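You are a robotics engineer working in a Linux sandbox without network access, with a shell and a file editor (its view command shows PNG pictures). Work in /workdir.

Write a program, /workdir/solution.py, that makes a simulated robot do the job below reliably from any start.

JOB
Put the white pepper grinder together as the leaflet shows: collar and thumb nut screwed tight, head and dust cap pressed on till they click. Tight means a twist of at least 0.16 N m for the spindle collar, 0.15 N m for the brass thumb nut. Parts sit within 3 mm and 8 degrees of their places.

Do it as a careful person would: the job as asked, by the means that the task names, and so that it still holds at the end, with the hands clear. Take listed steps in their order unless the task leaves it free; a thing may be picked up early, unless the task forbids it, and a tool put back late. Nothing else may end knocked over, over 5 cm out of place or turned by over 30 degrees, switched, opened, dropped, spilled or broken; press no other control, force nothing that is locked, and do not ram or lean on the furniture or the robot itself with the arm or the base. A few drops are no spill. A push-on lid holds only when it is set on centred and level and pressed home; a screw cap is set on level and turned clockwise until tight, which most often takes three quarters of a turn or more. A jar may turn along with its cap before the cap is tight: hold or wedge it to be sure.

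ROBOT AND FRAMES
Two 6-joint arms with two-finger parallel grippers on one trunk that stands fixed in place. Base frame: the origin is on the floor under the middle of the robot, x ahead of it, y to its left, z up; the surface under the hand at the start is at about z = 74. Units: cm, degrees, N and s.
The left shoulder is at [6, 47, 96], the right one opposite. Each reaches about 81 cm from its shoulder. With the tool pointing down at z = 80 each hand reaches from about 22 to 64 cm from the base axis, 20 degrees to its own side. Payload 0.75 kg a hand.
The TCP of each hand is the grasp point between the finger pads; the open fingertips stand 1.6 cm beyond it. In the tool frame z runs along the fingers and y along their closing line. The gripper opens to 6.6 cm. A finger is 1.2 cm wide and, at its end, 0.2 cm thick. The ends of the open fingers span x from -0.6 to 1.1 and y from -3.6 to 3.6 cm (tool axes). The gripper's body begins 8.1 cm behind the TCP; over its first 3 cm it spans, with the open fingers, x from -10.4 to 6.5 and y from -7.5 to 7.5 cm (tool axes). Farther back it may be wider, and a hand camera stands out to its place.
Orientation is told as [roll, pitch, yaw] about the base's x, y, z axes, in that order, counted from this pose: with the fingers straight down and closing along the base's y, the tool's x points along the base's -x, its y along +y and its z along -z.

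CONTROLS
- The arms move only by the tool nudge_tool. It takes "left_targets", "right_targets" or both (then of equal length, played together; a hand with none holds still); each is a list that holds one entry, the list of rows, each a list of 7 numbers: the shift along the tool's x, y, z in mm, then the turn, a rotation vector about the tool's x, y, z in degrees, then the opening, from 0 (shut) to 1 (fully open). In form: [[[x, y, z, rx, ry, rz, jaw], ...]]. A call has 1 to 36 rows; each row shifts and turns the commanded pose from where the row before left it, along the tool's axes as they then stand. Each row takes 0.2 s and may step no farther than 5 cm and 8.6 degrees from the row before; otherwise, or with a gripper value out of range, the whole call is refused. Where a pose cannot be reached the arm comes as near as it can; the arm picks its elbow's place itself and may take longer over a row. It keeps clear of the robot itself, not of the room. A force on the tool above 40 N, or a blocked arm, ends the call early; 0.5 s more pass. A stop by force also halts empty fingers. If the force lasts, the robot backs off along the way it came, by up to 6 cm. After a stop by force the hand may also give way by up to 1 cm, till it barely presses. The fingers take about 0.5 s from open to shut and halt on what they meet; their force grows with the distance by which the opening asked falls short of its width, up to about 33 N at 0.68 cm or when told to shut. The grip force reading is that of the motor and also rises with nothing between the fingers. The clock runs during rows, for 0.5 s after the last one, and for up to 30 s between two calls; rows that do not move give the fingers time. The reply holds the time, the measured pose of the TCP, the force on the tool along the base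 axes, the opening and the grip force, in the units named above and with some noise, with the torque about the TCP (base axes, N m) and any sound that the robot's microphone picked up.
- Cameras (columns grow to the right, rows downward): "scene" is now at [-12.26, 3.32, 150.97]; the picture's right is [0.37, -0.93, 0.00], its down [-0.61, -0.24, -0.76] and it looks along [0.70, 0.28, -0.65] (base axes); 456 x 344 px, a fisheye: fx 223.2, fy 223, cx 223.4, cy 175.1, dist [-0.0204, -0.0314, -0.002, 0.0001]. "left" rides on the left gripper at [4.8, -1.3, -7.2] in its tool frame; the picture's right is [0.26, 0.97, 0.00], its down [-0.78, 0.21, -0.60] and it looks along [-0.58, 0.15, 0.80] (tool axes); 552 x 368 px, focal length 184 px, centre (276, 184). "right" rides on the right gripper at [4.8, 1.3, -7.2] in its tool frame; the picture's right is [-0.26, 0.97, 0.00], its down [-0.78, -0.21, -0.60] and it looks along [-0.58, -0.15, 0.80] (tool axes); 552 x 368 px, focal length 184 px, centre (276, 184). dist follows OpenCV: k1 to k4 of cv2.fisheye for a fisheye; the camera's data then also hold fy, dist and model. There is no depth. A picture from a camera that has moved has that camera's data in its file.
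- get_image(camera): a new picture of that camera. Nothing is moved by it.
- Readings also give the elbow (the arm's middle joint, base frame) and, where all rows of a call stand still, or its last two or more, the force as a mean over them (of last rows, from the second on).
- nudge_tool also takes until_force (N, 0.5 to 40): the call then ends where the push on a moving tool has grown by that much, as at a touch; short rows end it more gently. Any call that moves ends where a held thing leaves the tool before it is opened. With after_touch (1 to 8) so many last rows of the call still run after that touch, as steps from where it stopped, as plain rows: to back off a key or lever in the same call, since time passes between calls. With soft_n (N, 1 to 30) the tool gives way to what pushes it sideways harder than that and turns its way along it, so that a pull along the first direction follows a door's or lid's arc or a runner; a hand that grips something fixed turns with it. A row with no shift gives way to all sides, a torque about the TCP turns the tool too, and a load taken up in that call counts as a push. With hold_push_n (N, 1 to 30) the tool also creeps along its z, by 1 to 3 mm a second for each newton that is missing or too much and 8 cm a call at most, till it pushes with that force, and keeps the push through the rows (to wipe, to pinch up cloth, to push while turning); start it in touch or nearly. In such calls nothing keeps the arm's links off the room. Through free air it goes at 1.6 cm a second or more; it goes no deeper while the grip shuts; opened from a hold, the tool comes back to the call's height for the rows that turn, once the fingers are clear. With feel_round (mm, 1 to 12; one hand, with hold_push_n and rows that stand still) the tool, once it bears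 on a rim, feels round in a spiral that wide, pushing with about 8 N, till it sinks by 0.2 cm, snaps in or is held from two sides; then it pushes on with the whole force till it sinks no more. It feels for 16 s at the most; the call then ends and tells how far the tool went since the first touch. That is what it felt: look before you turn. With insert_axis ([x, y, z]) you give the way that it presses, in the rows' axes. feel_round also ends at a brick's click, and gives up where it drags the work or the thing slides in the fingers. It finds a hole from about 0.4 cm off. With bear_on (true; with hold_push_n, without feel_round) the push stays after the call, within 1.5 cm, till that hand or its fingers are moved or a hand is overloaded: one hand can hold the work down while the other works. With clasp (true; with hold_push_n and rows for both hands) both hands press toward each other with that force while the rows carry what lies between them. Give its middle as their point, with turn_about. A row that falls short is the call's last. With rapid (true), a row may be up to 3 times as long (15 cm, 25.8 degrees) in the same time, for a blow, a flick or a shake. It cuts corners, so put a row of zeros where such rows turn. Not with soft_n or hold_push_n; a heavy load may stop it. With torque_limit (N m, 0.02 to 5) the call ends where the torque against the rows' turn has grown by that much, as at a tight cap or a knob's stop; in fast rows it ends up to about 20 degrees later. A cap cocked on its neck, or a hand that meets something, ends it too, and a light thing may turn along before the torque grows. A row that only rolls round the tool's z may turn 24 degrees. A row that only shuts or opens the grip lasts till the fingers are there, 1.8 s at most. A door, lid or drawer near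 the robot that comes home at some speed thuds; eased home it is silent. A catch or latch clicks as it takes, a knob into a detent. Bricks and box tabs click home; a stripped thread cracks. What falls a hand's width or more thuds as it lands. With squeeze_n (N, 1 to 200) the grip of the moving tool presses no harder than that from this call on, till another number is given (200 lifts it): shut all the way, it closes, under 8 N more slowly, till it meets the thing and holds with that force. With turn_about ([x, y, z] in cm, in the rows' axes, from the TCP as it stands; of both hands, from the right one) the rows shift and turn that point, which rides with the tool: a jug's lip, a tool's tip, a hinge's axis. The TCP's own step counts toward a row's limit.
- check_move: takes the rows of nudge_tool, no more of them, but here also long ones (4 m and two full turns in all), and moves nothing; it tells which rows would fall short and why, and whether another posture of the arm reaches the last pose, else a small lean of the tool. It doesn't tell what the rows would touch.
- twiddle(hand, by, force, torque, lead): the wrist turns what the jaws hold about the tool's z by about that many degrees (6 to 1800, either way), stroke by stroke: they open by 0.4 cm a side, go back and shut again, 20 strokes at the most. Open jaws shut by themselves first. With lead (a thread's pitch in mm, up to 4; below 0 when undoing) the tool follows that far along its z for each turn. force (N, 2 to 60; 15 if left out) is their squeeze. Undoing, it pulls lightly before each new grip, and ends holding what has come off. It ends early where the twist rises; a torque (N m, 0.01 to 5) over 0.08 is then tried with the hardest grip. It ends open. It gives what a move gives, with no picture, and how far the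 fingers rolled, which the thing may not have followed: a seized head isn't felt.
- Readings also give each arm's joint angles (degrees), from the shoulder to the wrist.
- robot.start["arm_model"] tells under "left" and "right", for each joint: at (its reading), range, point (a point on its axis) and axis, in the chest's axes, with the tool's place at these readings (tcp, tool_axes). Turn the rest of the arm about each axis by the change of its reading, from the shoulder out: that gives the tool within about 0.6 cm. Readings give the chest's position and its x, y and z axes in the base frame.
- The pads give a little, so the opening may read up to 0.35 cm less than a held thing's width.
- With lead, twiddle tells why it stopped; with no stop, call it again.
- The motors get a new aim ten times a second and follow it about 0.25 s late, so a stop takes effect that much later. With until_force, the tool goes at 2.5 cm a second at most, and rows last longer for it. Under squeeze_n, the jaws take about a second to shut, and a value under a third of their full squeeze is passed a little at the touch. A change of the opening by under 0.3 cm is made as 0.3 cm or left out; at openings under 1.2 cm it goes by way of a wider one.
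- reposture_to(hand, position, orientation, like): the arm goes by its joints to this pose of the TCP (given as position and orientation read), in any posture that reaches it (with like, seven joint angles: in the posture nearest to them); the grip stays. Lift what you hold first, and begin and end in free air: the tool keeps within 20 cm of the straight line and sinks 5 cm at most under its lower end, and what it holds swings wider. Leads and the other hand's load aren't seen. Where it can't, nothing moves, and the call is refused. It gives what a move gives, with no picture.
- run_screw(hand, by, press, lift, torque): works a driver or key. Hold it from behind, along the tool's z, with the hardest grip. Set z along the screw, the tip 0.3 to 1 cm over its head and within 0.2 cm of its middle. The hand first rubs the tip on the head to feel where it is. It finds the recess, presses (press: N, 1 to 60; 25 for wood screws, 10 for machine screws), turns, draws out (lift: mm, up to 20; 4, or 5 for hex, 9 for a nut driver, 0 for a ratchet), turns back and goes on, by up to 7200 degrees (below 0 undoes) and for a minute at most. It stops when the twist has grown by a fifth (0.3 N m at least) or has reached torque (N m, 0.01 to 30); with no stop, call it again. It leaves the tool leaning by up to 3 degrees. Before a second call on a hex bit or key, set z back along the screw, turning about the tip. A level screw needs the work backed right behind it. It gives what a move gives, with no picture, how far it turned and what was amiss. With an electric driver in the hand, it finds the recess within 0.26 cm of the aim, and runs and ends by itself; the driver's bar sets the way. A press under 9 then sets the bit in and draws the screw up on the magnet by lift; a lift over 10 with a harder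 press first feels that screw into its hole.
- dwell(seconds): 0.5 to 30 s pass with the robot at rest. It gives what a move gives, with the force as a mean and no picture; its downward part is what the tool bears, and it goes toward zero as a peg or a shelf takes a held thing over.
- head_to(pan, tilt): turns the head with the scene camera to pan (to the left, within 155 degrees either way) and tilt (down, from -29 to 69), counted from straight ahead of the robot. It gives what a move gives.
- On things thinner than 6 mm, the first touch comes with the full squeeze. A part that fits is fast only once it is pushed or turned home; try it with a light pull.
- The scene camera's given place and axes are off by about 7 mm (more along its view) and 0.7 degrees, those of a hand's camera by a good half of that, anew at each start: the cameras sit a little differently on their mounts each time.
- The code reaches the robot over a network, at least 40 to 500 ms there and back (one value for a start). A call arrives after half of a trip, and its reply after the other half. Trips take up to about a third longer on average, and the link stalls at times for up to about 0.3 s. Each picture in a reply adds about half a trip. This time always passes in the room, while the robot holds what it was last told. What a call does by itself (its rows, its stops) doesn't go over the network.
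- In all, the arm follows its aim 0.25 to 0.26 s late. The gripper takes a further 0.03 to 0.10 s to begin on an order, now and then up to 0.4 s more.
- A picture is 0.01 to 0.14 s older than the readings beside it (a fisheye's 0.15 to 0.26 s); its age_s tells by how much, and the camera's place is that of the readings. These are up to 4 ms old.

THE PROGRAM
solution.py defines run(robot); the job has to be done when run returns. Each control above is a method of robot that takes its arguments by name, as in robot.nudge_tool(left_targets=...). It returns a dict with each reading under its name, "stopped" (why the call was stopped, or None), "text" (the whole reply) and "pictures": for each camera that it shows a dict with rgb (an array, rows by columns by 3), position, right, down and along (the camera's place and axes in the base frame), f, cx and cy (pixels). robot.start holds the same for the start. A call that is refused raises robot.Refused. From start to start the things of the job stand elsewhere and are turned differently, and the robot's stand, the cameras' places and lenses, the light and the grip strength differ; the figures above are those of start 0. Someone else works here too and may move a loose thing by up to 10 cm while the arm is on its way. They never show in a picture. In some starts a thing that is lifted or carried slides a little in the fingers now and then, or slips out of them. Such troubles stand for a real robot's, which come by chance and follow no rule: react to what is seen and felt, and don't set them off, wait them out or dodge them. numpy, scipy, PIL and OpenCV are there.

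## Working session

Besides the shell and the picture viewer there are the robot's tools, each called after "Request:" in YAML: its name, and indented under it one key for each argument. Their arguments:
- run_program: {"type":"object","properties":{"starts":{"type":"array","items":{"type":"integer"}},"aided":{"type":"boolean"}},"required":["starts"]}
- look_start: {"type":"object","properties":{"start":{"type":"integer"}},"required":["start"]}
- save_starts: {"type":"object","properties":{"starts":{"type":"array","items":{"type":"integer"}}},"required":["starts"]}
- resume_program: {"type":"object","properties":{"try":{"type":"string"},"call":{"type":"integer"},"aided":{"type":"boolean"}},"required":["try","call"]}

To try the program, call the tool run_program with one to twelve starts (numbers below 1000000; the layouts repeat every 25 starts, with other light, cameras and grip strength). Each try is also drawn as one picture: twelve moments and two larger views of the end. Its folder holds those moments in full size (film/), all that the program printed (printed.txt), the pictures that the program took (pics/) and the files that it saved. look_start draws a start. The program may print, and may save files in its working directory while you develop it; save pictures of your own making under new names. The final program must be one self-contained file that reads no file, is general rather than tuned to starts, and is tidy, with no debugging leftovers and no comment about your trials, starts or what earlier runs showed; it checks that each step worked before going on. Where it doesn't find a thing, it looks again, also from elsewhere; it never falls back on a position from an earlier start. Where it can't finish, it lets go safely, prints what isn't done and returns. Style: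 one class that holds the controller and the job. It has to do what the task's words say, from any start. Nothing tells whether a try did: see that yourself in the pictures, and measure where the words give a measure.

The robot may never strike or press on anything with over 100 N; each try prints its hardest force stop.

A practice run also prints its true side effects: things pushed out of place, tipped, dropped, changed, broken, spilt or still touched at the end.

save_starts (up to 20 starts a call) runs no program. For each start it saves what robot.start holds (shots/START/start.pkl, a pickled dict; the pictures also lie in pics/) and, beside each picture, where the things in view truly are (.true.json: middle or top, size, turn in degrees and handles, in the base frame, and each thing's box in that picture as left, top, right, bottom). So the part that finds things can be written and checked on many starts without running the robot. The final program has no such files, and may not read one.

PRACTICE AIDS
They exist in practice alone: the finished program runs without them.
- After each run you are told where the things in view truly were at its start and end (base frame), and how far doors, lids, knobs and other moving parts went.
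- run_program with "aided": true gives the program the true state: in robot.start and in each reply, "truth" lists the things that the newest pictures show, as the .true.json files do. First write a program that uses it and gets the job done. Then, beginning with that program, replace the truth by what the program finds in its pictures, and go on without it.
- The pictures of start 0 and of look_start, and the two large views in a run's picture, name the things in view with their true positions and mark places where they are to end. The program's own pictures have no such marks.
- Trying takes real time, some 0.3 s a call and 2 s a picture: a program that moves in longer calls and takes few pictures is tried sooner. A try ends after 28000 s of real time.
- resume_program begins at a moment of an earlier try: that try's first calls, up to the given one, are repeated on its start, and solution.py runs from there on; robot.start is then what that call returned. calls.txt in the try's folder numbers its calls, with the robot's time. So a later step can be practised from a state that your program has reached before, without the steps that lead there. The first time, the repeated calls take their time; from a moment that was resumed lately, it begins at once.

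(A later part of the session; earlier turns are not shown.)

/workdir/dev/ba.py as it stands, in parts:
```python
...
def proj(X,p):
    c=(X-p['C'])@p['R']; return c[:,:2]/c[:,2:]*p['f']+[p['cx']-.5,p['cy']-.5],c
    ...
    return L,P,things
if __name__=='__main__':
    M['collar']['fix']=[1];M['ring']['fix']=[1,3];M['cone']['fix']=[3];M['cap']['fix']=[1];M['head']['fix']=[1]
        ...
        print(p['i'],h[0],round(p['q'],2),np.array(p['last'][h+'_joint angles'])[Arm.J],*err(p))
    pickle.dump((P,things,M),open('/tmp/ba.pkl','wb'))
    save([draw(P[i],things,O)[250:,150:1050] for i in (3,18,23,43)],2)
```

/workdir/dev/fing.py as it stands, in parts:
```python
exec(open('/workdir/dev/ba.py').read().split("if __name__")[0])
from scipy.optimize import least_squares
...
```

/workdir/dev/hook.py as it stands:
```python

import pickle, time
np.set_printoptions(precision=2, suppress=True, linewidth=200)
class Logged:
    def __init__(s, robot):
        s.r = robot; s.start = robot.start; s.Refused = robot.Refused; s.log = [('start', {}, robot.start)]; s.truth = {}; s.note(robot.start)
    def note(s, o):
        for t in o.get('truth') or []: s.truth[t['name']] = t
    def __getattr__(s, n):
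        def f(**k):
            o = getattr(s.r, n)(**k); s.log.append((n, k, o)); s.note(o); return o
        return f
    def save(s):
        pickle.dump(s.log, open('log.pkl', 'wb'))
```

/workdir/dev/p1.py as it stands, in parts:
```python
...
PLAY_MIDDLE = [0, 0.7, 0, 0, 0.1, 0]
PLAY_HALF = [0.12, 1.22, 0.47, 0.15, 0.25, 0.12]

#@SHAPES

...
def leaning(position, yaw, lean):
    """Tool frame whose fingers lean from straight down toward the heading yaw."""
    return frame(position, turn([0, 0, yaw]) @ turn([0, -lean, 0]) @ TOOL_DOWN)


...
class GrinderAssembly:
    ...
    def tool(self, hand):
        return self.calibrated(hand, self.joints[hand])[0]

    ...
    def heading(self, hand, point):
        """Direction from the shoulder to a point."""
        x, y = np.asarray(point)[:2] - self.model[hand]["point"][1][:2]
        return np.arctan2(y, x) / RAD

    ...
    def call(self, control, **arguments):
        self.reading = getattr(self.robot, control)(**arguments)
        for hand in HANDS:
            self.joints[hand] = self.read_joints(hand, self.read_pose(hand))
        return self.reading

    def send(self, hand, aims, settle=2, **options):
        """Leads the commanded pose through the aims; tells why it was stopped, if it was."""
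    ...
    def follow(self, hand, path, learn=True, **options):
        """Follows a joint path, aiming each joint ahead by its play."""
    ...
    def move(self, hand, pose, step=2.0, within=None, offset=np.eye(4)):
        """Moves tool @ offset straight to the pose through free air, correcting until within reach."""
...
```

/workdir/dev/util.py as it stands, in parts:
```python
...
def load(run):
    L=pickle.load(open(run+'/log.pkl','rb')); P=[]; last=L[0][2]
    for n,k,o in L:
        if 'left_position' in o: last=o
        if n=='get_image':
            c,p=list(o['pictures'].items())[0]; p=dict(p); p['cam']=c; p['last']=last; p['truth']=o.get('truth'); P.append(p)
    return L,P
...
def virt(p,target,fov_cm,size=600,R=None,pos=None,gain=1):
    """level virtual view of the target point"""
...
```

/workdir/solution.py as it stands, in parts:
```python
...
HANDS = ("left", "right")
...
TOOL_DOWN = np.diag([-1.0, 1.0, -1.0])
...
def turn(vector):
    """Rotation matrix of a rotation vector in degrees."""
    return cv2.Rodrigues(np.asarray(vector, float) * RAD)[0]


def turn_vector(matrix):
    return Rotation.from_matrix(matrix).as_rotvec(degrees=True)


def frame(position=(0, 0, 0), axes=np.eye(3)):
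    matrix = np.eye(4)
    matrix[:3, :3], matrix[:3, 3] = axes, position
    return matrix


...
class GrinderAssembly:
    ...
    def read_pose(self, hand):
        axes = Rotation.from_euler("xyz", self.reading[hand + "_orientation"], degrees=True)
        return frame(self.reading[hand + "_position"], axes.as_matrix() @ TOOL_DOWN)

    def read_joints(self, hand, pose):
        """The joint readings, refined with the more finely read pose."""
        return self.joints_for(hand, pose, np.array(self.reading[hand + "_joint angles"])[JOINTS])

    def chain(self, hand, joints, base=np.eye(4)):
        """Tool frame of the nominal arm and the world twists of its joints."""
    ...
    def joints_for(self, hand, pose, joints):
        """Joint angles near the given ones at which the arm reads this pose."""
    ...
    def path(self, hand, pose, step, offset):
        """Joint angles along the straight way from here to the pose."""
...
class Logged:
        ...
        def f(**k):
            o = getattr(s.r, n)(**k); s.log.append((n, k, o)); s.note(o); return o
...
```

```bash
cd /workdir && cat > /tmp/a.py <<'E'
import sys,pickle; sys.path.insert(0,'/workdir')
from solution import *
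class Fake: pass
for s in (25,27,29,35):
 for H in HANDS:
  L=pickle.load(open(f'runs/009_start{s}/log.pkl','rb')); f=Fake(); f.start=L[0][2]; g=GrinderAssembly(f)
  q=g.joints[H]; pitch=q[1]+q[2]+q[4]-180; 
  g.aim[H]=g.chain(H,q-np.array([0,pitch,0,0,0,0]))[0]; print(s,H,round(pitch,2),turn_vector(g.aim[H][:3,:3]@TOOL_DOWN), g.aim[H][:3,3])
  for n,k,o in L[1:]:
    if n!='nudge_tool': continue
    h=[h for h in HANDS if h+'_targets' in k][0]
    if h!=H: continue
    for r in k[h+'_targets'][0]: g.aim[h]=g.aim[h]@frame(np.array(r[:3])/10,turn(r[3:6]))
    g.reading=o; q=g.read_joints(h,g.read_pose(h)); qa=g.joints_for(h,g.aim[h],q)
    if s in(25,27): print(len(k[h+'_targets'][0]),'moved',q-g.joints[h],'dq',q-qa,o[h+'_force']); 
    g.joints[h]=q
E
python /tmp/a.py
```

```text
25 left 2.16 [0.07 0.02 0.12] [ 32.33  71.67 106.07]
28 moved [ 77.31  12.47   7.55 -14.98 -37.48  84.56] dq [-0.73  0.45  0.88  1.7  -0.34 -1.21] [-10.9, 8.1, -2.3]
3 moved [ 0.03 -0.49 -0.22  0.02  0.64 -0.03] dq [-0.49  2.61  0.91  1.15 -0.29 -0.71] [-1.4, 1.4, -8.5]
10 moved [  5.14  20.24 -30.23  15.53  15.5  -47.65] dq [-0.63  0.49  0.63  0.88 -0.18 -0.51] [-15.8, 12.9, -3.0]
3 moved [0.1  0.01 0.24 0.51 0.61 0.  ] dq [-0.68  2.98 -0.29  1.07  0.33 -0.9 ] [16.8, -13.8, 1.4]
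15 moved [-28.23 -16.03  32.23   5.1  -32.46  -6.58] dq [-0.22  3.23 -0.33  1.65  0.44 -1.33] [15.4, -3.1, -1.6]
3 moved [-0.05  0.18  0.13  0.07 -0.1  -0.21] dq [-0.15  0.86 -0.2   1.6   0.02 -1.34] [2.5, -1.1, 6.2]
13 moved [ 37.63   4.04   5.49 -52.2    6.42 103.89] dq [-0.73 -0.02  0.98  1.57 -1.25 -1.08] [-8.3, 10.7, 0.7]
3 moved [ 0.45 -0.28 -0.12  0.16  0.24  0.05] dq [-0.65  2.1   1.02  1.24 -1.04 -0.73] [2.9, -2.1, -5.7]
9 moved [-22.14   3.53 -16.81  46.15  21.69 -64.22] dq [-0.35  0.35  1.18  1.04 -0.71 -0.88] [-14.3, 7.1, -0.6]
3 moved [-0.    0.54 -0.81 -0.53  1.08  0.52] dq [-0.34  0.67  0.5   1.01 -0.12 -0.79] [-12.6, 5.8, -0.3]
8 moved [ -2.87 -21.19  17.35   0.35   3.57  -3.01] dq [-0.48  2.54 -0.04  0.81 -0.43 -0.53] [11.5, -5.7, -0.6]
25 right 0.67 [ 0.02 -0.03  0.  ] [ 31.55 -16.07 110.03]
14 moved [-16.52   4.54  25.93 -13.38 -46.99 -10.02] dq [ 0.18 -0.02 -0.51  0.37  0.66 -0.04] [0.9, 1.7, 5.3]
3 moved [-0.11  0.01  0.31 -0.01 -0.48 -0.04] dq [ 0.07 -0.1  -0.23  0.65  0.35 -0.45] [-1.5, 0.6, 3.9]
10 moved [  5.5   20.23 -30.31  14.1   16.05 -45.67] dq [-0.23  0.23  0.35 -0.22 -0.3   0.39] [-14.1, -12.0, -2.6]
3 moved [-0.    0.02 -0.23  0.49  0.96 -0.96] dq [-0.31  2.85 -0.85  0.09  0.55 -0.22] [6.3, 6.0, -3.6]
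15 moved [-28.11 -15.75  33.43   5.82 -33.33  -7.23] dq [ 0.17  2.16  0.02  0.3  -0.05 -0.13] [14.4, 3.7, -1.8]
3 moved [-0.18  0.71 -0.87 -0.24  0.54 -0.14] dq [-0.01  0.19  0.36  0.92 -0.13 -0.76] [-13.0, -2.3, 0.2]
13 moved [ 38.34   2.51   5.88 -54.06   6.19 105.53] dq [-0.22 -0.31  0.81  0.04 -0.25 -0.02] [-5.0, -7.6, 1.8]
3 moved [ 0.04  0.29 -0.13  0.32  0.01 -0.12] dq [ 0.15 -0.36  0.91 -0.45 -0.35  0.49] [-8.2, -8.2, 1.9]
9 moved [-22.42   4.51 -17.64  47.49  23.06 -65.15] dq [ 0.01  0.02  0.33  0.34 -0.04 -0.18] [-12.0, -5.5, -0.7]
3 moved [ 0.07 -0.33  0.49 -0.68 -0.07  0.44] dq [-0.25  2.35 -0.25  0.37  0.32 -0.22] [14.4, 6.3, -1.8]
8 moved [ -3.32 -20.87  16.4    0.12   3.75  -3.37] dq [ 0.06  2.04 -0.34  0.03 -0.23  0.  ] [10.6, 6.2, -0.9]
27 left 0.6 [-0.05  0.01 -0.1 ] [ 28.44  21.05 112.73]
16 moved [-15.28  15.84  17.22 -13.3  -49.48  -8.84] dq [ 0.08  0.37 -0.82  0.53  0.55 -0.52] [-0.5, -1.4, 4.3]
3 moved [ 0.05 -0.67  0.5  -0.39 -0.2   0.25] dq [-0.13  2.26 -0.54  0.5   0.46 -0.61] [9.0, -4.4, -4.3]
10 moved [  5.58  20.52 -30.26  14.53  16.32 -45.82] dq [-0.14  0.43  0.13 -0.07  0.15  0.3 ] [-12.7, 10.9, -2.0]
3 moved [ 0.13 -0.09  0.3   0.02 -0.11 -0.18] dq [-0.01  2.74 -0.66 -0.11  0.66  0.39] [15.3, -13.3, 0.1]
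15 moved [-28.53 -15.88  33.47   6.3  -32.98  -8.47] dq [ 0.04  1.93  0.49  0.48 -0.34 -0.42] [12.4, -2.6, -2.3]
3 moved [-0.04  0.66 -0.8  -0.49  0.69  0.28] dq [-0.28  0.1   0.92  0.84 -0.46 -1.07] [-12.7, 3.1, -0.5]
13 moved [ 38.36   3.09   4.58 -53.46   6.84 105.31] dq [-0.16  0.04  0.4   0.35  0.02 -0.42] [-7.1, 10.0, 1.1]
3 moved [-0.09  0.02  0.37  0.43 -0.42 -0.59] dq [ 0.05 -0.04 -0.19 -0.02  0.11 -0.11] [0.2, -2.5, 4.3]
9 moved [-21.91   4.31 -16.89  46.31  22.51 -63.6 ] dq [ 0.35  0.18  0.54 -0.09 -0.35  0.25] [-13.2, 5.8, -0.1]
3 moved [-0.22  0.02 -0.1   0.15  0.12 -0.28] dq [ 0.3   2.46  0.44  0.06 -0.36  0.14] [1.3, -1.1, -6.5]
8 moved [ -3.71 -21.23  16.44  -0.22   4.34  -3.73] dq [ 0.01  1.94 -0.35  0.21 -0.15 -0.22] [11.8, -5.6, -1.4]
27 right 0.75 [ 0.   -0.04  0.1 ] [34.5  -7.76 99.83]
13 moved [-20.36 -12.93  31.85 -13.09 -35.94 -13.67] dq [-0.05  2.08 -0.34  0.52  0.48 -0.14] [12.9, 9.1, -0.4]
3 moved [ 0.17  0.33  0.12 -0.57 -0.77  0.4 ] dq [-0.25 -0.22  0.78  0.4  -0.24 -0.18] [-7.4, -4.3, 0.3]
10 moved [  5.62  19.81 -29.66  15.    16.36 -46.4 ] dq [-0.27 -0.37  1.11  0.28 -0.74 -0.07] [-11.8, -10.0, -1.7]
3 moved [ 0.1   0.19 -0.42 -0.81  0.46 -0.1 ] dq [-0.17 -0.33  0.95  0.1  -0.5  -0.13] [-11.9, -9.6, -1.5]
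15 moved [-28.48 -14.73  32.29   7.32 -31.49  -8.08] dq [-0.07  2.19 -0.13  0.99  0.34 -0.6 ] [14.5, 2.9, -2.1]
3 moved [ 0.25 -0.13 -0.   -1.26 -0.05  0.96] dq [-0.07  2.22 -0.13  0.34  0.6  -0.14] [10.0, 2.6, -3.4]
13 moved [ 37.94   3.18   5.1  -53.58   5.26 104.79] dq [-0.25 -0.14  0.68 -0.16 -0.66  0.26] [-6.5, -8.4, 1.6]
3 moved [ 0.08  0.04  0.31  0.79  0.76 -0.66] dq [-0.17 -0.1  -0.19  0.09 -0.22  0.07] [1.3, 0.4, 1.6]
9 moved [-22.04   4.11 -17.35  46.56  22.34 -64.01] dq [ 0.13 -0.02  0.42  0.27 -0.44  0.18] [-10.1, -4.7, 0.2]
3 moved [-0.08  0.03  0.01 -0.14  0.37 -0.12] dq [ 0.17  2.61 -0.72  0.4  -0.13  0.09] [12.4, 6.9, -3.2]
8 moved [ -3.73 -21.33  17.55  -0.09   3.39  -3.59] dq [-0.07  1.97  0.11  0.4  -0.66 -0.14] [11.4, 5.9, -1.7]
29 left 2.17 [0.15 0.09 0.02] [32.77 71.28 99.24]
29 right 0.61 [-0.03 -0.09  0.2 ] [ 30.96 -17.1  110.92]
35 left 0.47 [-0.06  0.01 -0.  ] [ 37.55  26.   101.84]
35 right 0.78 [-0.02 -0.07  0.1 ] [ 28.41  -5.38 104.98]
```

```bash
cd /workdir && cat > dev/x2.py <<'E'
def run(robot):
    r = Logged(robot); g = GrinderAssembly(r); rng=np.random.default_rng(0); rec=[]
    try:
        for h in HANDS:
            o=g.call('reposture_to',hand=h,position=g.reading[h+'_position'],orientation=g.reading[h+'_orientation'],like=g.reading[h+'_joint angles']) if 0 else None
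            pose=g.read_pose(h); o=g.call('reposture_to',hand=h,position=g.reading[h+'_position'],orientation=g.reading[h+'_orientation'],like=g.reading[h+'_joint angles'])
            g.aim[h]=pose; print(o['text'][:200].replace('\n',' '),(g.read_pose(h)-pose)[:3,3])
        g.move('right',leaning([40,-32,95],0,0)); h='left'
        for c,lean in (([33,0,90],25),([33,0,87],0),([58,25,82],25)):
            g.play[h]=np.array([PLAY_MIDDLE, PLAY_HALF]); y=g.heading(h,c)
            for i in range(24):
                sc=rng.choice([.15,.4,1.5]); p=np.array(c) if i==0 else p+rng.normal(size=3)*sc*(1)-.3*(p-c)*(sc>1)
                P=leaning(p,y,lean); path=g.path(h,P,1. if i else 2.,np.eye(4)); q0=g.joints[h]; st=2 if i%2 else 4
                g.follow(h,path,learn=False,settle=st); q1=g.joints[h]; qa=g.joints_for(h,g.aim[h],q1); e=(g.tool(h)-P)[:3,3]
                if i%3==0: g.call('dwell',seconds=1.5)
                elif i%3==1: g.send(h,[],settle=1)
                rec.append(dict(q0=q0,qt=path[-1],q1=q1,qa=qa,q2=g.joints[h],e=e,e2=(g.tool(h)-P)[:3,3],i=i,st=st))
            g.move(h,leaning([42,12,92],y,lean))
        pickle.dump(rec,open('rec.pkl','wb'))
    finally: r.save()
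E
(sed 's/#@SHAPES/SHAPES={}/' dev/p1.py; cat dev/hook.py dev/x2.py) > solution.py; python -c "import solution"
```

```text
(no output)
```

Request:
run_program:
  starts: [25,27]
  aided: true

```text
start 25: the program ran to its end; ended at 225 s after 127 calls; force stops 0; side effects: none; picture: runs/010_start25/film.png
truly, at the start (base frame, cm): white pepper jar middle [47.6, -5.7, 78.8], turned 24.0 degrees; coil spring middle [54.1, 26.9, 74.9], turned 74.0 degrees; ring burr middle [59.4, 16.5, 75.5], turned 74.0 degrees; spindle collar middle [51.8, 18.7, 77.7], turned 74.0 degrees; grinder head middle [54.3, -23.6, 76.2], turned 105.0 degrees; brass thumb nut middle [60.3, -30.8, 75.1], turned 105.0 degrees; dust cap middle [62.5, -21.4, 75.9], turned 105.0 degrees
truly, at the end (base frame, cm): white pepper jar middle [47.6, -5.7, 78.8], turned 24.0 degrees; spindle collar middle [51.8, 18.7, 77.7], turned 74.0 degrees; grinder head middle [54.3, -23.6, 76.2], turned 105.0 degrees; brass thumb nut middle [60.3, -30.8, 75.1], turned 105.0 degrees; dust cap middle [62.5, -21.4, 75.9], turned 105.0 degrees; teal tray middle [56.7, 21.4, 74.7], turned -106.0 degrees; purple tray middle [59.2, -26.4, 74.7], turned -75.0 degrees; leaflet middle [83.0, -1.5, 87.3], turned -90.0 degrees
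time: 0.9 left_position: [32.59, 71.91, 104.67] left_orientation: [-1.4, 1.6, 0.1] left_force: [0.3, -0.5, 3.7] left_torque: [-0.05, -0.02, -0.01] left_grip_width: 6.61 left_grip_force: 0.0 left_joint [ 0.    0.   -0.03]
time: 1.8 left_position: [32.58, 71.9, 104.64] left_orientation: [-1.5, 1.6, 0.1] left_force: [-0.7, -0.2, 3.3] left_torque: [-0.05, -0.06, -0.03] left_grip_width: 6.61 left_grip_force: 0.2 left_joint [ 0.02  0.   -0.05]

start 27: the program ran to its end; ended at 212 s after 126 calls; force stops 0; side effects: none; picture: runs/010_start27/film.png
truly, at the start (base frame, cm): white pepper jar middle [53.7, 13.4, 78.8], turned 86.0 degrees; cone burr middle [63.2, 36.7, 75.2], turned 62.0 degrees; ring burr middle [59.3, 29.2, 75.5], turned 62.0 degrees; spindle collar middle [52.2, 32.9, 77.7], turned 62.0 degrees; grinder head middle [51.8, -10.0, 76.2], turned 81.0 degrees; brass thumb nut middle [54.4, -19.1, 75.1], turned 81.0 degrees; dust cap middle [60.2, -11.4, 75.9], turned 81.0 degrees; purple tray middle [55.1, -14.6, 74.7], turned -99.0 degrees
truly, at the end (base frame, cm): white pepper jar middle [53.7, 13.4, 78.8], turned 86.0 degrees; cone burr middle [63.2, 36.7, 75.2], turned 62.0 degrees; ring burr middle [59.3, 29.2, 75.5], turned 62.0 degrees; spindle collar middle [52.2, 32.9, 77.7], turned 62.0 degrees; grinder head middle [51.8, -10.0, 76.2], turned 81.0 degrees; dust cap middle [60.2, -11.4, 75.9], turned 81.0 degrees; teal tray middle [57.6, 34.6, 74.7], turned -118.0 degrees; purple tray middle [55.1, -14.6, 74.7], turned -99.0 degrees; leaflet middle [83.0, 8.5, 87.3], turned -90.0 degrees
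time: 0.8 left_position: [28.58, 20.89, 112.33] left_orientation: [0.4, 0.4, -0.1] left_force: [-0.1, 0.3, 3.2] left_torque: [-0.09, -0.06, 0.01] left_grip_width: 6.6 left_grip_force: 0.1 left_joint a [ 0.03 -0.03 -0.04]
time: 1.7 left_position: [28.59, 20.88, 112.33] left_orientation: [0.4, 0.4, -0.1] left_force: [-0.5, 0.2, 2.7] left_torque: [-0.1, -0.05, 0.04] left_grip_width: 6.6 left_grip_force: 0.0 left_joint an [ 0.   -0.01 -0.16]
```

```bash
cd /workdir && cat > /tmp/a.py <<'E'
import pickle,numpy as np
np.set_printoptions(precision=2, suppress=True, linewidth=200,floatmode='fixed',sign=' ')
for s in (25,27):
  R=pickle.load(open(f'runs/010_start{s}/rec.pkl','rb'))
  for r in R[:24 if s==25 else 72]:
    print('%2d'%r['i'],'want',np.clip(r['qt']-r['q0'],-9,9),'miss',r['q1']-r['qt'],'e',r['e'],'after',r['e2']-r['e'] if r['i']%3<2 else '')
E
python /tmp/a.py
```

```text
 0 want [ 9.00  9.00 -1.35  0.03 -9.00  9.00] miss [-0.11  0.94  0.26 -0.23  0.10 -0.17] e [ 0.00  0.32 -1.06] after [ 0.01 -0.05  0.03]
 1 want [-0.01 -1.47  0.60  0.31 -0.43 -0.01] miss [ 0.16  0.88  0.25 -0.07  0.07  0.15] e [-0.25  0.15 -0.99] after [-0.01  0.01  0.01]
 2 want [-0.35 -1.17 -0.09  0.19  0.15 -0.41] miss [-0.04  0.88 -0.04  0.20  0.36 -0.25] e [-0.10  0.16 -0.85] after 
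 3 want [ 2.42  2.13 -2.95 -1.74 -0.35  3.57] miss [ 0.09  0.87  0.07 -0.06  0.07  0.00] e [-0.15  0.11 -0.88] after [ 0.00 -0.07  0.05]
 4 want [ 3.34 -2.10  5.60 -2.51 -4.25  5.25] miss [-0.01  0.72  0.33 -0.09  0.17  0.05] e [-0.11  0.34 -0.89] after [-0.01  0.01  0.01]
 5 want [ 0.18 -0.59 -0.41 -0.02 -0.20  0.19] miss [-0.06  0.50  0.18  0.07  0.21 -0.13] e [-0.06  0.25 -0.61] after 
 6 want [-0.11 -0.55 -0.54  0.09  0.18 -0.17] miss [-0.02  0.55  0.20  0.24  0.34 -0.23] e [-0.15  0.27 -0.68] after [ 0.03 -0.04  0.15]
 7 want [ 0.09 -0.69  0.01 -0.19 -0.21  0.17] miss [ 0.02  0.48 -0.05 -0.29 -0.20  0.22] e [ 0.05 -0.01 -0.38] after [-0.01 -0.01  0.03]
 8 want [ 0.25  1.14 -2.56  0.20  1.21  0.06] miss [ 0.12  0.75  0.37 -0.26  0.12  0.22] e [-0.19  0.30 -0.95] after 
 9 want [-0.01  0.01 -1.51  0.23  0.27 -0.11] miss [ 0.08  0.21 -0.03 -0.33  0.55  0.29] e [-0.07  0.18 -0.26] after [ 0.01 -0.05  0.03]
10 want [-2.92 -1.63 -0.04  2.16  0.81 -4.33] miss [ 0.05  0.76  0.26  0.18  0.27 -0.21] e [-0.23  0.26 -0.93] after [ 0.04 -0.03  0.05]
11 want [ 0.10 -0.94 -0.10 -0.27 -0.25  0.42] miss [-0.08  0.74  0.03  0.15  0.03 -0.22] e [-0.02  0.12 -0.72] after 
12 want [ 0.30 -2.51  1.83 -0.30 -0.11  0.55] miss [ 0.01  0.78  0.19 -0.16 -0.15  0.01] e [-0.04  0.14 -0.82] after [-0.03  0.04  0.02]
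13 want [-0.43 -0.50 -0.35  0.43  0.02 -0.60] miss [-0.05  0.42  0.33  0.26 -0.16 -0.28] e [-0.10  0.15 -0.58] after [ 0.02 -0.02  0.05]
14 want [-0.43 -0.73 -0.16  0.07  0.38 -0.41] miss [-0.01  0.68 -0.04  0.04  0.45 -0.17] e [-0.09  0.18 -0.68] after 
15 want [ 0.05 -0.36 -0.50 -0.06 -0.24  0.22] miss [-0.07  0.37  0.24  0.17 -0.21 -0.32] e [-0.02  0.10 -0.46] after [ 0.01 -0.07  0.14]
16 want [ 0.24 -0.58  0.21 -0.33  0.18  0.70] miss [-0.09  0.52  0.29  0.13  0.09 -0.40] e [-0.06  0.25 -0.68] after [-0.01  0.02 -0.00]
17 want [ 0.08 -0.08 -0.78 -0.13 -0.14  0.39] miss [-0.01  0.07  0.14 -0.15 -0.20 -0.12] e [ 0.02  0.03 -0.12] after 
18 want [ 0.14 -1.34  2.41  0.01 -1.07  0.37] miss [ 0.02  0.67  0.13  0.10  0.09 -0.09] e [-0.12  0.15 -0.72] after [-0.03  0.03  0.02]
19 want [-0.13 -0.85 -1.14  0.02  1.09 -0.12] miss [ 0.09  0.69  0.18 -0.35  0.34  0.04] e [-0.13  0.25 -0.80] after [ 0.05 -0.01  0.06]
20 want [-0.08  5.76 -9.00  0.51  4.24 -0.25] miss [-0.03  0.72  0.55  0.13  0.02 -0.15] e [-0.17  0.33 -1.07] after 
21 want [-2.75 -3.07  5.48  1.54 -3.75 -3.56] miss [-0.18  0.64  0.43  0.45  0.04 -0.56] e [-0.10  0.31 -0.88] after [-0.00  0.04  0.01]
22 want [-0.05 -0.75  0.21 -0.30 -0.55  0.23] miss [-0.20  0.67  0.26  0.00  0.17 -0.24] e [ 0.03  0.34 -0.83] after [-0.01  0.01  0.01]
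23 want [ 0.25 -1.45  1.06 -0.03 -0.71  0.30] miss [-0.04  0.76  0.16 -0.32  0.08  0.24] e [-0.01  0.24 -0.83] after 
 0 want [ 9.00  9.00  9.00 -0.09 -9.00 -9.00] miss [-0.12  0.64  0.43  0.15 -0.37 -0.11] e [-0.02  0.20 -0.82] after [ 0.01 -0.03  0.01]
 1 want [ 0.01 -1.16  0.36 -0.08  0.09 -0.05] miss [ 0.02  0.48  0.61  0.12  0.20 -0.50] e [-0.27  0.36 -0.86] after [-0.00  0.01  0.01]
 2 want [-0.20 -0.82 -0.33 -0.00 -0.15  0.25] miss [-0.02  0.49  0.23 -0.43 -0.23  0.07] e [ 0.05  0.15 -0.57] after 
 3 want [ 2.40  2.52 -3.23 -1.10  0.23  3.25] miss [-0.07  1.10 -0.13 -0.24  0.34 -0.02] e [ 0.02  0.21 -1.02] after [ 0.00 -0.04 -0.01]
 4 want [ 3.54 -2.30  5.58 -2.43 -4.24  5.29] miss [-0.09  0.91  0.08  0.23 -0.00 -0.47] e [-0.04  0.19 -0.90] after [-0.01  0.00  0.01]
 5 want [ 0.25 -0.80 -0.14 -0.34 -0.04  0.71] miss [-0.10  0.71  0.13 -0.03 -0.04 -0.18] e [ 0.02  0.20 -0.74] after 
 6 want [-0.08 -0.76 -0.49  0.19  0.44 -0.12] miss [-0.01  0.62  0.31  0.32 -0.15 -0.29] e [-0.15  0.18 -0.74] after [ 0.06 -0.04  0.12]
 7 want [ 0.14 -0.84  0.01 -0.40  0.16  0.48] miss [-0.19  0.75 -0.05  0.34 -0.03 -0.57] e [ 0.06  0.11 -0.67] after [ 0.00 -0.02  0.05]
 8 want [ 0.46  0.91 -2.62 -0.42  1.15  0.83] miss [-0.09  0.98  0.24  0.07 -0.12 -0.33] e [-0.04  0.25 -1.06] after 
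 9 want [ 0.19 -0.21 -1.38 -0.10  0.50  0.43] miss [-0.07  0.25 -0.07 -0.10  0.53 -0.23] e [ 0.02  0.20 -0.27] after [ 0.03 -0.08  0.14]
10 want [-2.81 -1.55 -0.03  2.15  0.92 -4.02] miss [ 0.10  0.55  0.17 -0.45  0.31  0.48] e [-0.11  0.24 -0.67] after [ 0.02 -0.01  0.05]
11 want [ 0.04 -0.68 -0.09  0.37 -0.26 -0.29] miss [ 0.06  0.48 -0.01 -0.39  0.06  0.49] e [-0.01  0.07 -0.45] after 
12 want [ 0.16 -2.25  1.86  0.24 -0.13 -0.16] miss [ 0.13  0.71  0.15 -0.11  0.05  0.16] e [-0.16  0.12 -0.76] after [-0.03  0.02  0.01]
13 want [-0.54 -0.46 -0.27  0.31 -0.18 -0.60] miss [ 0.19  0.45  0.17 -0.10  0.18  0.10] e [-0.23  0.11 -0.56] after [ 0.03 -0.03  0.05]
14 want [-0.61 -0.78  0.04  0.24  0.03 -0.60] miss [-0.08  0.56  0.47  0.19 -0.04 -0.09] e [-0.11  0.29 -0.81] after 
15 want [ 0.13 -0.24 -1.01 -0.21  0.26  0.14] miss [-0.11  0.16  0.27  0.05  0.37 -0.02] e [-0.04  0.29 -0.37] after [ 0.02 -0.09  0.11]
16 want [ 0.26 -0.43  0.22 -0.14 -0.38  0.22] miss [-0.24  0.33  0.76  0.17 -0.60 -0.12] e [ 0.04  0.32 -0.70] after [-0.01  0.00  0.01]
17 want [ 0.21  0.12 -1.29 -0.15  0.68  0.08] miss [-0.03  0.71  0.58  0.01 -0.19  0.12] e [-0.14  0.31 -1.00] after 
18 want [ 0.15 -1.98  1.96 -0.14 -1.08  0.13] miss [-0.10  0.36  0.68 -0.02 -0.14 -0.30] e [-0.09  0.38 -0.73] after [-0.02  0.02  0.02]
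19 want [-0.00 -0.56 -1.65  0.13  1.30  0.10] miss [ 0.16  0.29  0.71 -0.08  0.01  0.08] e [-0.31  0.31 -0.70] after [-0.00 -0.03  0.05]
20 want [-0.22  6.14 -9.00  0.27  4.44 -0.36] miss [-0.13  0.83  0.17  0.49  0.27 -0.51] e [-0.11  0.25 -0.98] after 
21 want [-2.65 -3.19  5.87  1.18 -4.00 -3.19] miss [-0.06  0.81  0.37  0.26  0.02 -0.13] e [-0.16  0.26 -1.01] after [-0.00  0.04  0.01]
22 want [-0.18 -0.93  0.26 -0.11 -0.54 -0.20] miss [ 0.05  0.60  0.73 -0.12 -0.43  0.25] e [-0.18  0.28 -0.97] after [-0.00  0.02  0.00]
23 want [ 0.02 -1.39  0.57  0.08 -0.09 -0.16] miss [-0.11  0.75  0.40  0.05 -0.05 -0.11] e [-0.07  0.31 -0.95] after 
 0 want [ 9.00  9.00 -9.00 -9.00  9.00  9.00] miss [-0.04  0.56  1.00  0.00 -0.55  0.09] e [-0.15  0.34 -1.03] after [ 0.01 -0.04  0.01]
 1 want [ 0.09  0.08 -1.85 -0.00  0.78  0.06] miss [-0.10  0.71  0.93  0.00 -0.54  0.03] e [-0.11  0.36 -1.15] after [ 0.01 -0.01  0.01]
 2 want [ 0.22 -1.23 -0.12 -0.00  0.25  0.10] miss [-0.03  1.13 -0.25 -0.20  0.33  0.14] e [-0.00  0.21 -0.94] after 
 3 want [-1.17  3.25 -9.00  0.20  8.40 -1.34] miss [-0.06  1.24  0.07  0.18  0.10  0.06] e [-0.11  0.18 -1.25] after [ 0.03 -0.02  0.02]
 4 want [-1.33  3.24 -4.99 -0.18  0.35 -1.44] miss [-0.02  1.29 -0.07 -0.16  0.18  0.12] e [-0.06  0.24 -1.25] after [ 0.01 -0.00  0.01]
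 5 want [-0.09 -1.59  0.63  0.15 -0.33 -0.22] miss [-0.02  1.48 -0.26  0.04  0.28  0.21] e [-0.12  0.19 -1.34] after 
 6 want [ 0.77 -0.80 -1.43 -0.04  0.73  0.54] miss [-0.01  0.73  0.69 -0.03 -0.21  0.12] e [-0.13  0.27 -1.08] after [ 0.01 -0.05  0.11]
 7 want [-0.63 -0.07  1.85  0.03 -2.78 -0.76] miss [ 0.09  0.10  1.04 -0.23 -0.24  0.35] e [-0.20  0.29 -0.63] after [ 0.00  0.01  0.00]
 8 want [ 0.50 -0.26 -1.19  0.23  0.56  0.24] miss [ 0.02  0.21  0.26 -0.12  0.13  0.16] e [-0.08  0.17 -0.34] after 
 9 want [ 0.67 -2.16  3.94  0.12 -2.37  0.53] miss [-0.15  0.81  0.94 -0.12 -0.66  0.00] e [-0.01  0.37 -1.29] after [-0.02 -0.00  0.05]
10 want [ 0.16 -0.79 -1.08  0.02  0.87  0.03] miss [-0.12  0.69 -0.42 -0.01  0.33  0.01] e [ 0.07  0.11 -0.46] after [ 0.01 -0.02  0.04]
11 want [ 0.10 -1.55  1.94  0.01 -0.99 -0.03] miss [-0.06  0.72  1.11 -0.02 -0.73  0.07] e [-0.12  0.34 -1.28] after 
12 want [-0.50 -0.95 -1.32  0.02  1.17 -0.64] miss [ 0.13  0.88 -0.28 -0.02  0.40  0.36] e [-0.19  0.09 -0.72] after [ 0.05 -0.05  0.10]
13 want [ 0.17  0.72 -2.47  0.02  0.85 -0.07] miss [-0.12  0.62  0.70  0.17 -0.31 -0.21] e [-0.10  0.28 -0.98] after [-0.00 -0.01 -0.01]
14 want [ 0.28 -1.10  0.36 -0.17 -0.27  0.37] miss [-0.09  1.04  0.66 -0.14 -0.30 -0.15] e [-0.07  0.38 -1.37] after 
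15 want [ 0.31 -0.88 -1.05  0.14  0.53  0.36] miss [-0.17  0.88  0.45 -0.03 -0.14 -0.33] e [-0.00  0.34 -1.11] after [ 0.00 -0.04  0.15]
16 want [-0.27  0.10 -2.86 -0.08  1.75 -0.09] miss [-0.06  0.81  0.57 -0.14 -0.19 -0.11] e [-0.07  0.31 -1.11] after [ 0.01 -0.01 -0.00]
17 want [-0.66 -0.84  1.30  0.13 -1.66 -0.60] miss [ 0.15  0.79  0.99  0.05 -0.47  0.07] e [-0.35  0.25 -1.29] after 
18 want [-0.23 -0.90 -0.88 -0.05  0.47 -0.15] miss [ 0.05  0.71  0.62  0.06 -0.23  0.07] e [-0.22  0.23 -1.03] after [ 0.05 -0.00  0.10]
19 want [-0.09 -3.60  5.54 -0.06 -2.94 -0.11] miss [ 0.07  1.62 -0.48 -0.26  0.26  0.14] e [-0.08  0.17 -1.33] after [-0.00  0.01  0.01]
20 want [ 1.42 -1.36 -3.83  0.26  3.80  1.35] miss [-0.05  1.11  0.19  0.07  0.40 -0.12] e [-0.18  0.35 -1.19] after 
21 want [ 0.63 -3.43  7.08 -0.07 -5.36  0.71] miss [ 0.15  0.66  1.02 -0.21 -0.27  0.13] e [-0.31  0.38 -1.15] after [-0.02  0.01  0.03]
22 want [ 0.14  0.78 -3.91  0.21  1.73  0.17] miss [ 0.09  0.65  0.91 -0.10 -0.26  0.03] e [-0.26  0.35 -1.10] after [-0.01 -0.01  0.01]
23 want [ 0.94  4.02 -3.22  0.10 -2.10  0.99] miss [-0.16  1.14 -0.08  0.22  0.14 -0.27] e [-0.07  0.28 -1.09] after 
 0 want [-9.00  4.21  9.00  0.22 -9.00  9.00] miss [-0.15  0.79  0.23  0.45  0.28 -0.47] e [-0.37  0.22 -0.95] after [ 0.08 -0.00  0.01]
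 1 want [ 1.27 -0.64  0.28 -1.35 -0.84  2.25] miss [-0.23  0.67  0.63  0.29 -0.30 -0.78] e [-0.35  0.35 -0.98] after [-0.02  0.00  0.01]
 2 want [ 0.19 -0.04 -0.45 -0.28 -0.51  0.74] miss [-0.07 -0.02  0.22 -0.12 -0.10 -0.19] e [-0.05  0.12 -0.09] after 
 3 want [-2.85  1.09 -6.49  2.32  5.31 -4.27] miss [ 0.05  0.81  0.49 -0.30  0.09  0.31] e [-0.46  0.20 -1.13] after [ 0.04  0.01  0.01]
 4 want [-0.13 -0.72 -0.87  0.35  0.30 -0.42] miss [-0.04  0.59  0.71  0.21 -0.09 -0.09] e [-0.48  0.18 -1.01] after [ 0.02  0.00  0.04]
 5 want [ 3.08 -1.52 -1.58 -2.35  1.97  4.56] miss [-0.10  0.62  0.89  0.13 -0.22 -0.23] e [-0.49  0.29 -1.14] after 
 6 want [ 0.28  0.20  2.45 -0.35 -3.95  0.61] miss [-0.04  0.65  0.88  0.05 -0.03 -0.02] e [-0.61  0.30 -1.16] after [-0.06 -0.01 -0.06]
 7 want [-0.05 -0.43 -1.25  0.19  0.08 -0.26] miss [ 0.03  0.40  0.64 -0.09 -0.04  0.23] e [-0.43  0.18 -0.77] after [ 0.03 -0.01  0.05]
 8 want [-0.52 -1.22  0.72  0.45 -0.51 -0.99] miss [ 0.12  0.48  1.26 -0.19 -0.84  0.40] e [-0.59  0.17 -1.09] after 
 9 want [ 0.80  0.31 -1.59 -0.53  0.40  1.03] miss [ 0.01  0.59  0.97  0.12 -0.36  0.06] e [-0.58  0.23 -1.10] after [ 0.03 -0.04  0.02]
10 want [ 0.01 -0.88 -0.92 -0.12  0.60 -0.04] miss [ 0.03  0.62  0.76 -0.06  0.02 -0.23] e [-0.57  0.24 -1.07] after [ 0.03 -0.01  0.05]
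11 want [ 0.47 -1.00  0.47 -0.36 -0.76  1.05] miss [-0.06  0.59  0.89  0.11 -0.38 -0.36] e [-0.50  0.27 -1.05] after 
12 want [ 0.45 -0.13 -0.31 -0.47 -0.64  1.04] miss [-0.02  0.10  0.31 -0.14 -0.11 -0.12] e [-0.14  0.12 -0.27] after [ 0.02 -0.05  0.07]
13 want [-2.62  0.98 -1.35  2.27  0.12 -4.09] miss [ 0.07  0.71  0.64 -0.16  0.05  0.32] e [-0.57  0.20 -1.09] after [ 0.02  0.00  0.01]
14 want [ 1.65 -6.17  4.08 -1.19  0.81  2.38] miss [-0.11  1.04 -0.35  0.23  0.80 -0.34] e [-0.23  0.18 -0.92] after 
15 want [-0.95 -1.24  1.44  0.59 -1.71 -1.31] miss [ 0.04  1.06 -0.26 -0.26  0.41  0.11] e [-0.20  0.10 -0.93] after [-0.02  0.02  0.02]
16 want [-0.20 -1.25  0.67  0.20 -0.62 -0.21] miss [ 0.01  0.96 -0.21 -0.24  0.45  0.07] e [-0.21  0.13 -0.86] after [-0.01  0.01  0.01]
17 want [ 1.73 -4.88 -2.36 -0.90  6.07  2.39] miss [-0.16  0.79  0.26 -0.37  0.17  0.02] e [-0.20  0.35 -0.94] after 
18 want [ 2.22 -3.55  5.71 -1.28 -3.29  3.26] miss [-0.07  0.55  0.65 -0.33 -0.18  0.19] e [-0.31  0.31 -0.87] after [-0.03  0.00  0.02]
19 want [-0.45 -1.56  0.25  0.72  0.26 -0.99] miss [-0.27  0.59  0.60  0.55  0.08 -0.72] e [-0.36  0.34 -0.92] after [-0.01  0.02  0.00]
20 want [ 1.20  3.73 -2.49 -1.46 -2.46  2.40] miss [-0.14  0.66  0.44  0.07 -0.20 -0.20] e [-0.25  0.26 -0.84] after 
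21 want [-0.06 -2.49  1.40  0.09  0.18 -0.11] miss [ 0.08  0.69  0.40  0.02  0.02 -0.06] e [-0.37  0.11 -0.87] after [-0.03  0.04  0.02]
22 want [ 1.04 -0.37 -0.01 -1.00 -0.76  1.92] miss [ 0.17  0.34  0.29 -0.27 -0.31  0.36] e [-0.18 -0.03 -0.44] after [-0.01  0.00  0.00]
23 want [ 2.98 -5.08  5.40 -2.39 -0.38  4.81] miss [ 0.06  0.45  0.64 -0.66 -0.31  0.64] e [-0.29  0.24 -0.71] after 
```

```bash
cd /workdir && cat > /tmp/v.py <<'E'
exec(open('/workdir/dev/util.py').read())
ims=[]
for s in (25,27,29,35):
    L,P=load(f'runs/009_start{s}')
    for i in (0,4,5): ims.append(P[i]['rgb'][::-1,::-1,::-1])
save(ims,3)
E
python /tmp/v.py
```

```text
(no output)
```

View /tmp/m.png

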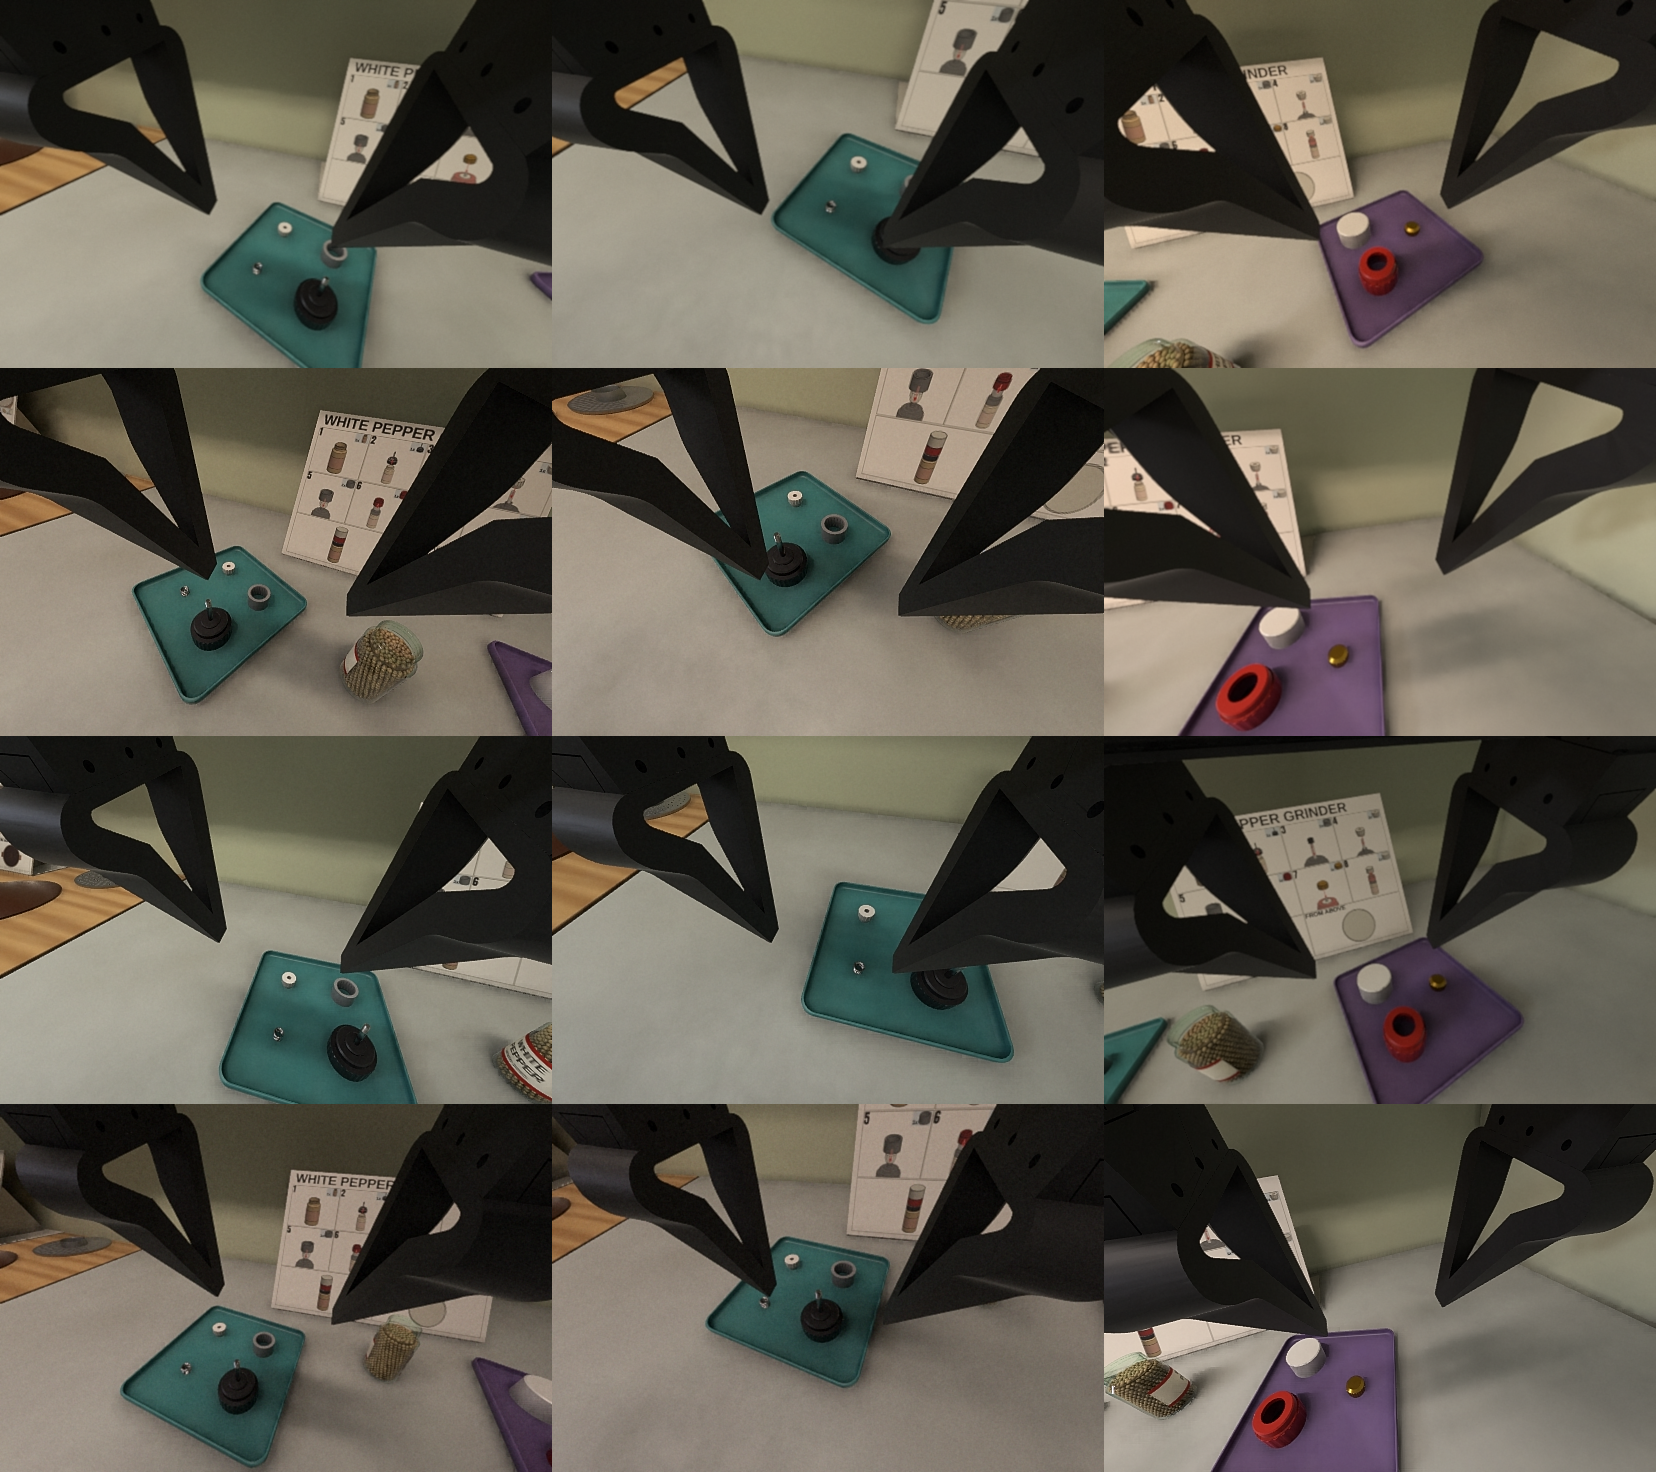

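```bash
cd /workdir && cat > /tmp/v.py <<'E'
exec(open('/workdir/dev/ba.py').read().split("if __name__")[0])
P,things,M=pickle.load(open('/tmp/ba.pkl','rb'))
ims=[]
def best(name,n,fov,dz,maxel=90):
    t=[t for t in things if t['k']==name][0]; c=t['p']+[0,0,dz]; out=[]
    for p in P:
        uv,cc=proj(c[None],p); d=p['C']-c
        if cc[0,2]>2 and 50<uv[0,0]<500 and 30<uv[0,1]<340 and not p['mask'][int(uv[0,1]),int(uv[0,0])] and np.degrees(np.arcsin(d[2]/np.linalg.norm(d)))<maxel: out.append((np.linalg.norm(d),p['i'],p))
    out.sort(key=lambda a:a[0])
    for D,i,p in out[:n]:
        im=virt(p,c,fov,400,p['R'],p['C'],1.3); cv2.putText(im,f'{i} D={D:.0f}',(4,16),0,.5,(0,255,255),1); ims.append(im)
best('jar',4,12,5); best('collar',4,8,3.3); best('spring',2,3,.5); best('cone',2,4,.8); best('nut',2,4,.8); best('head',1,7,2);best('ring',1,5,1)
save(ims,4)
E
python /tmp/v.py
```

```text
(no output)
```

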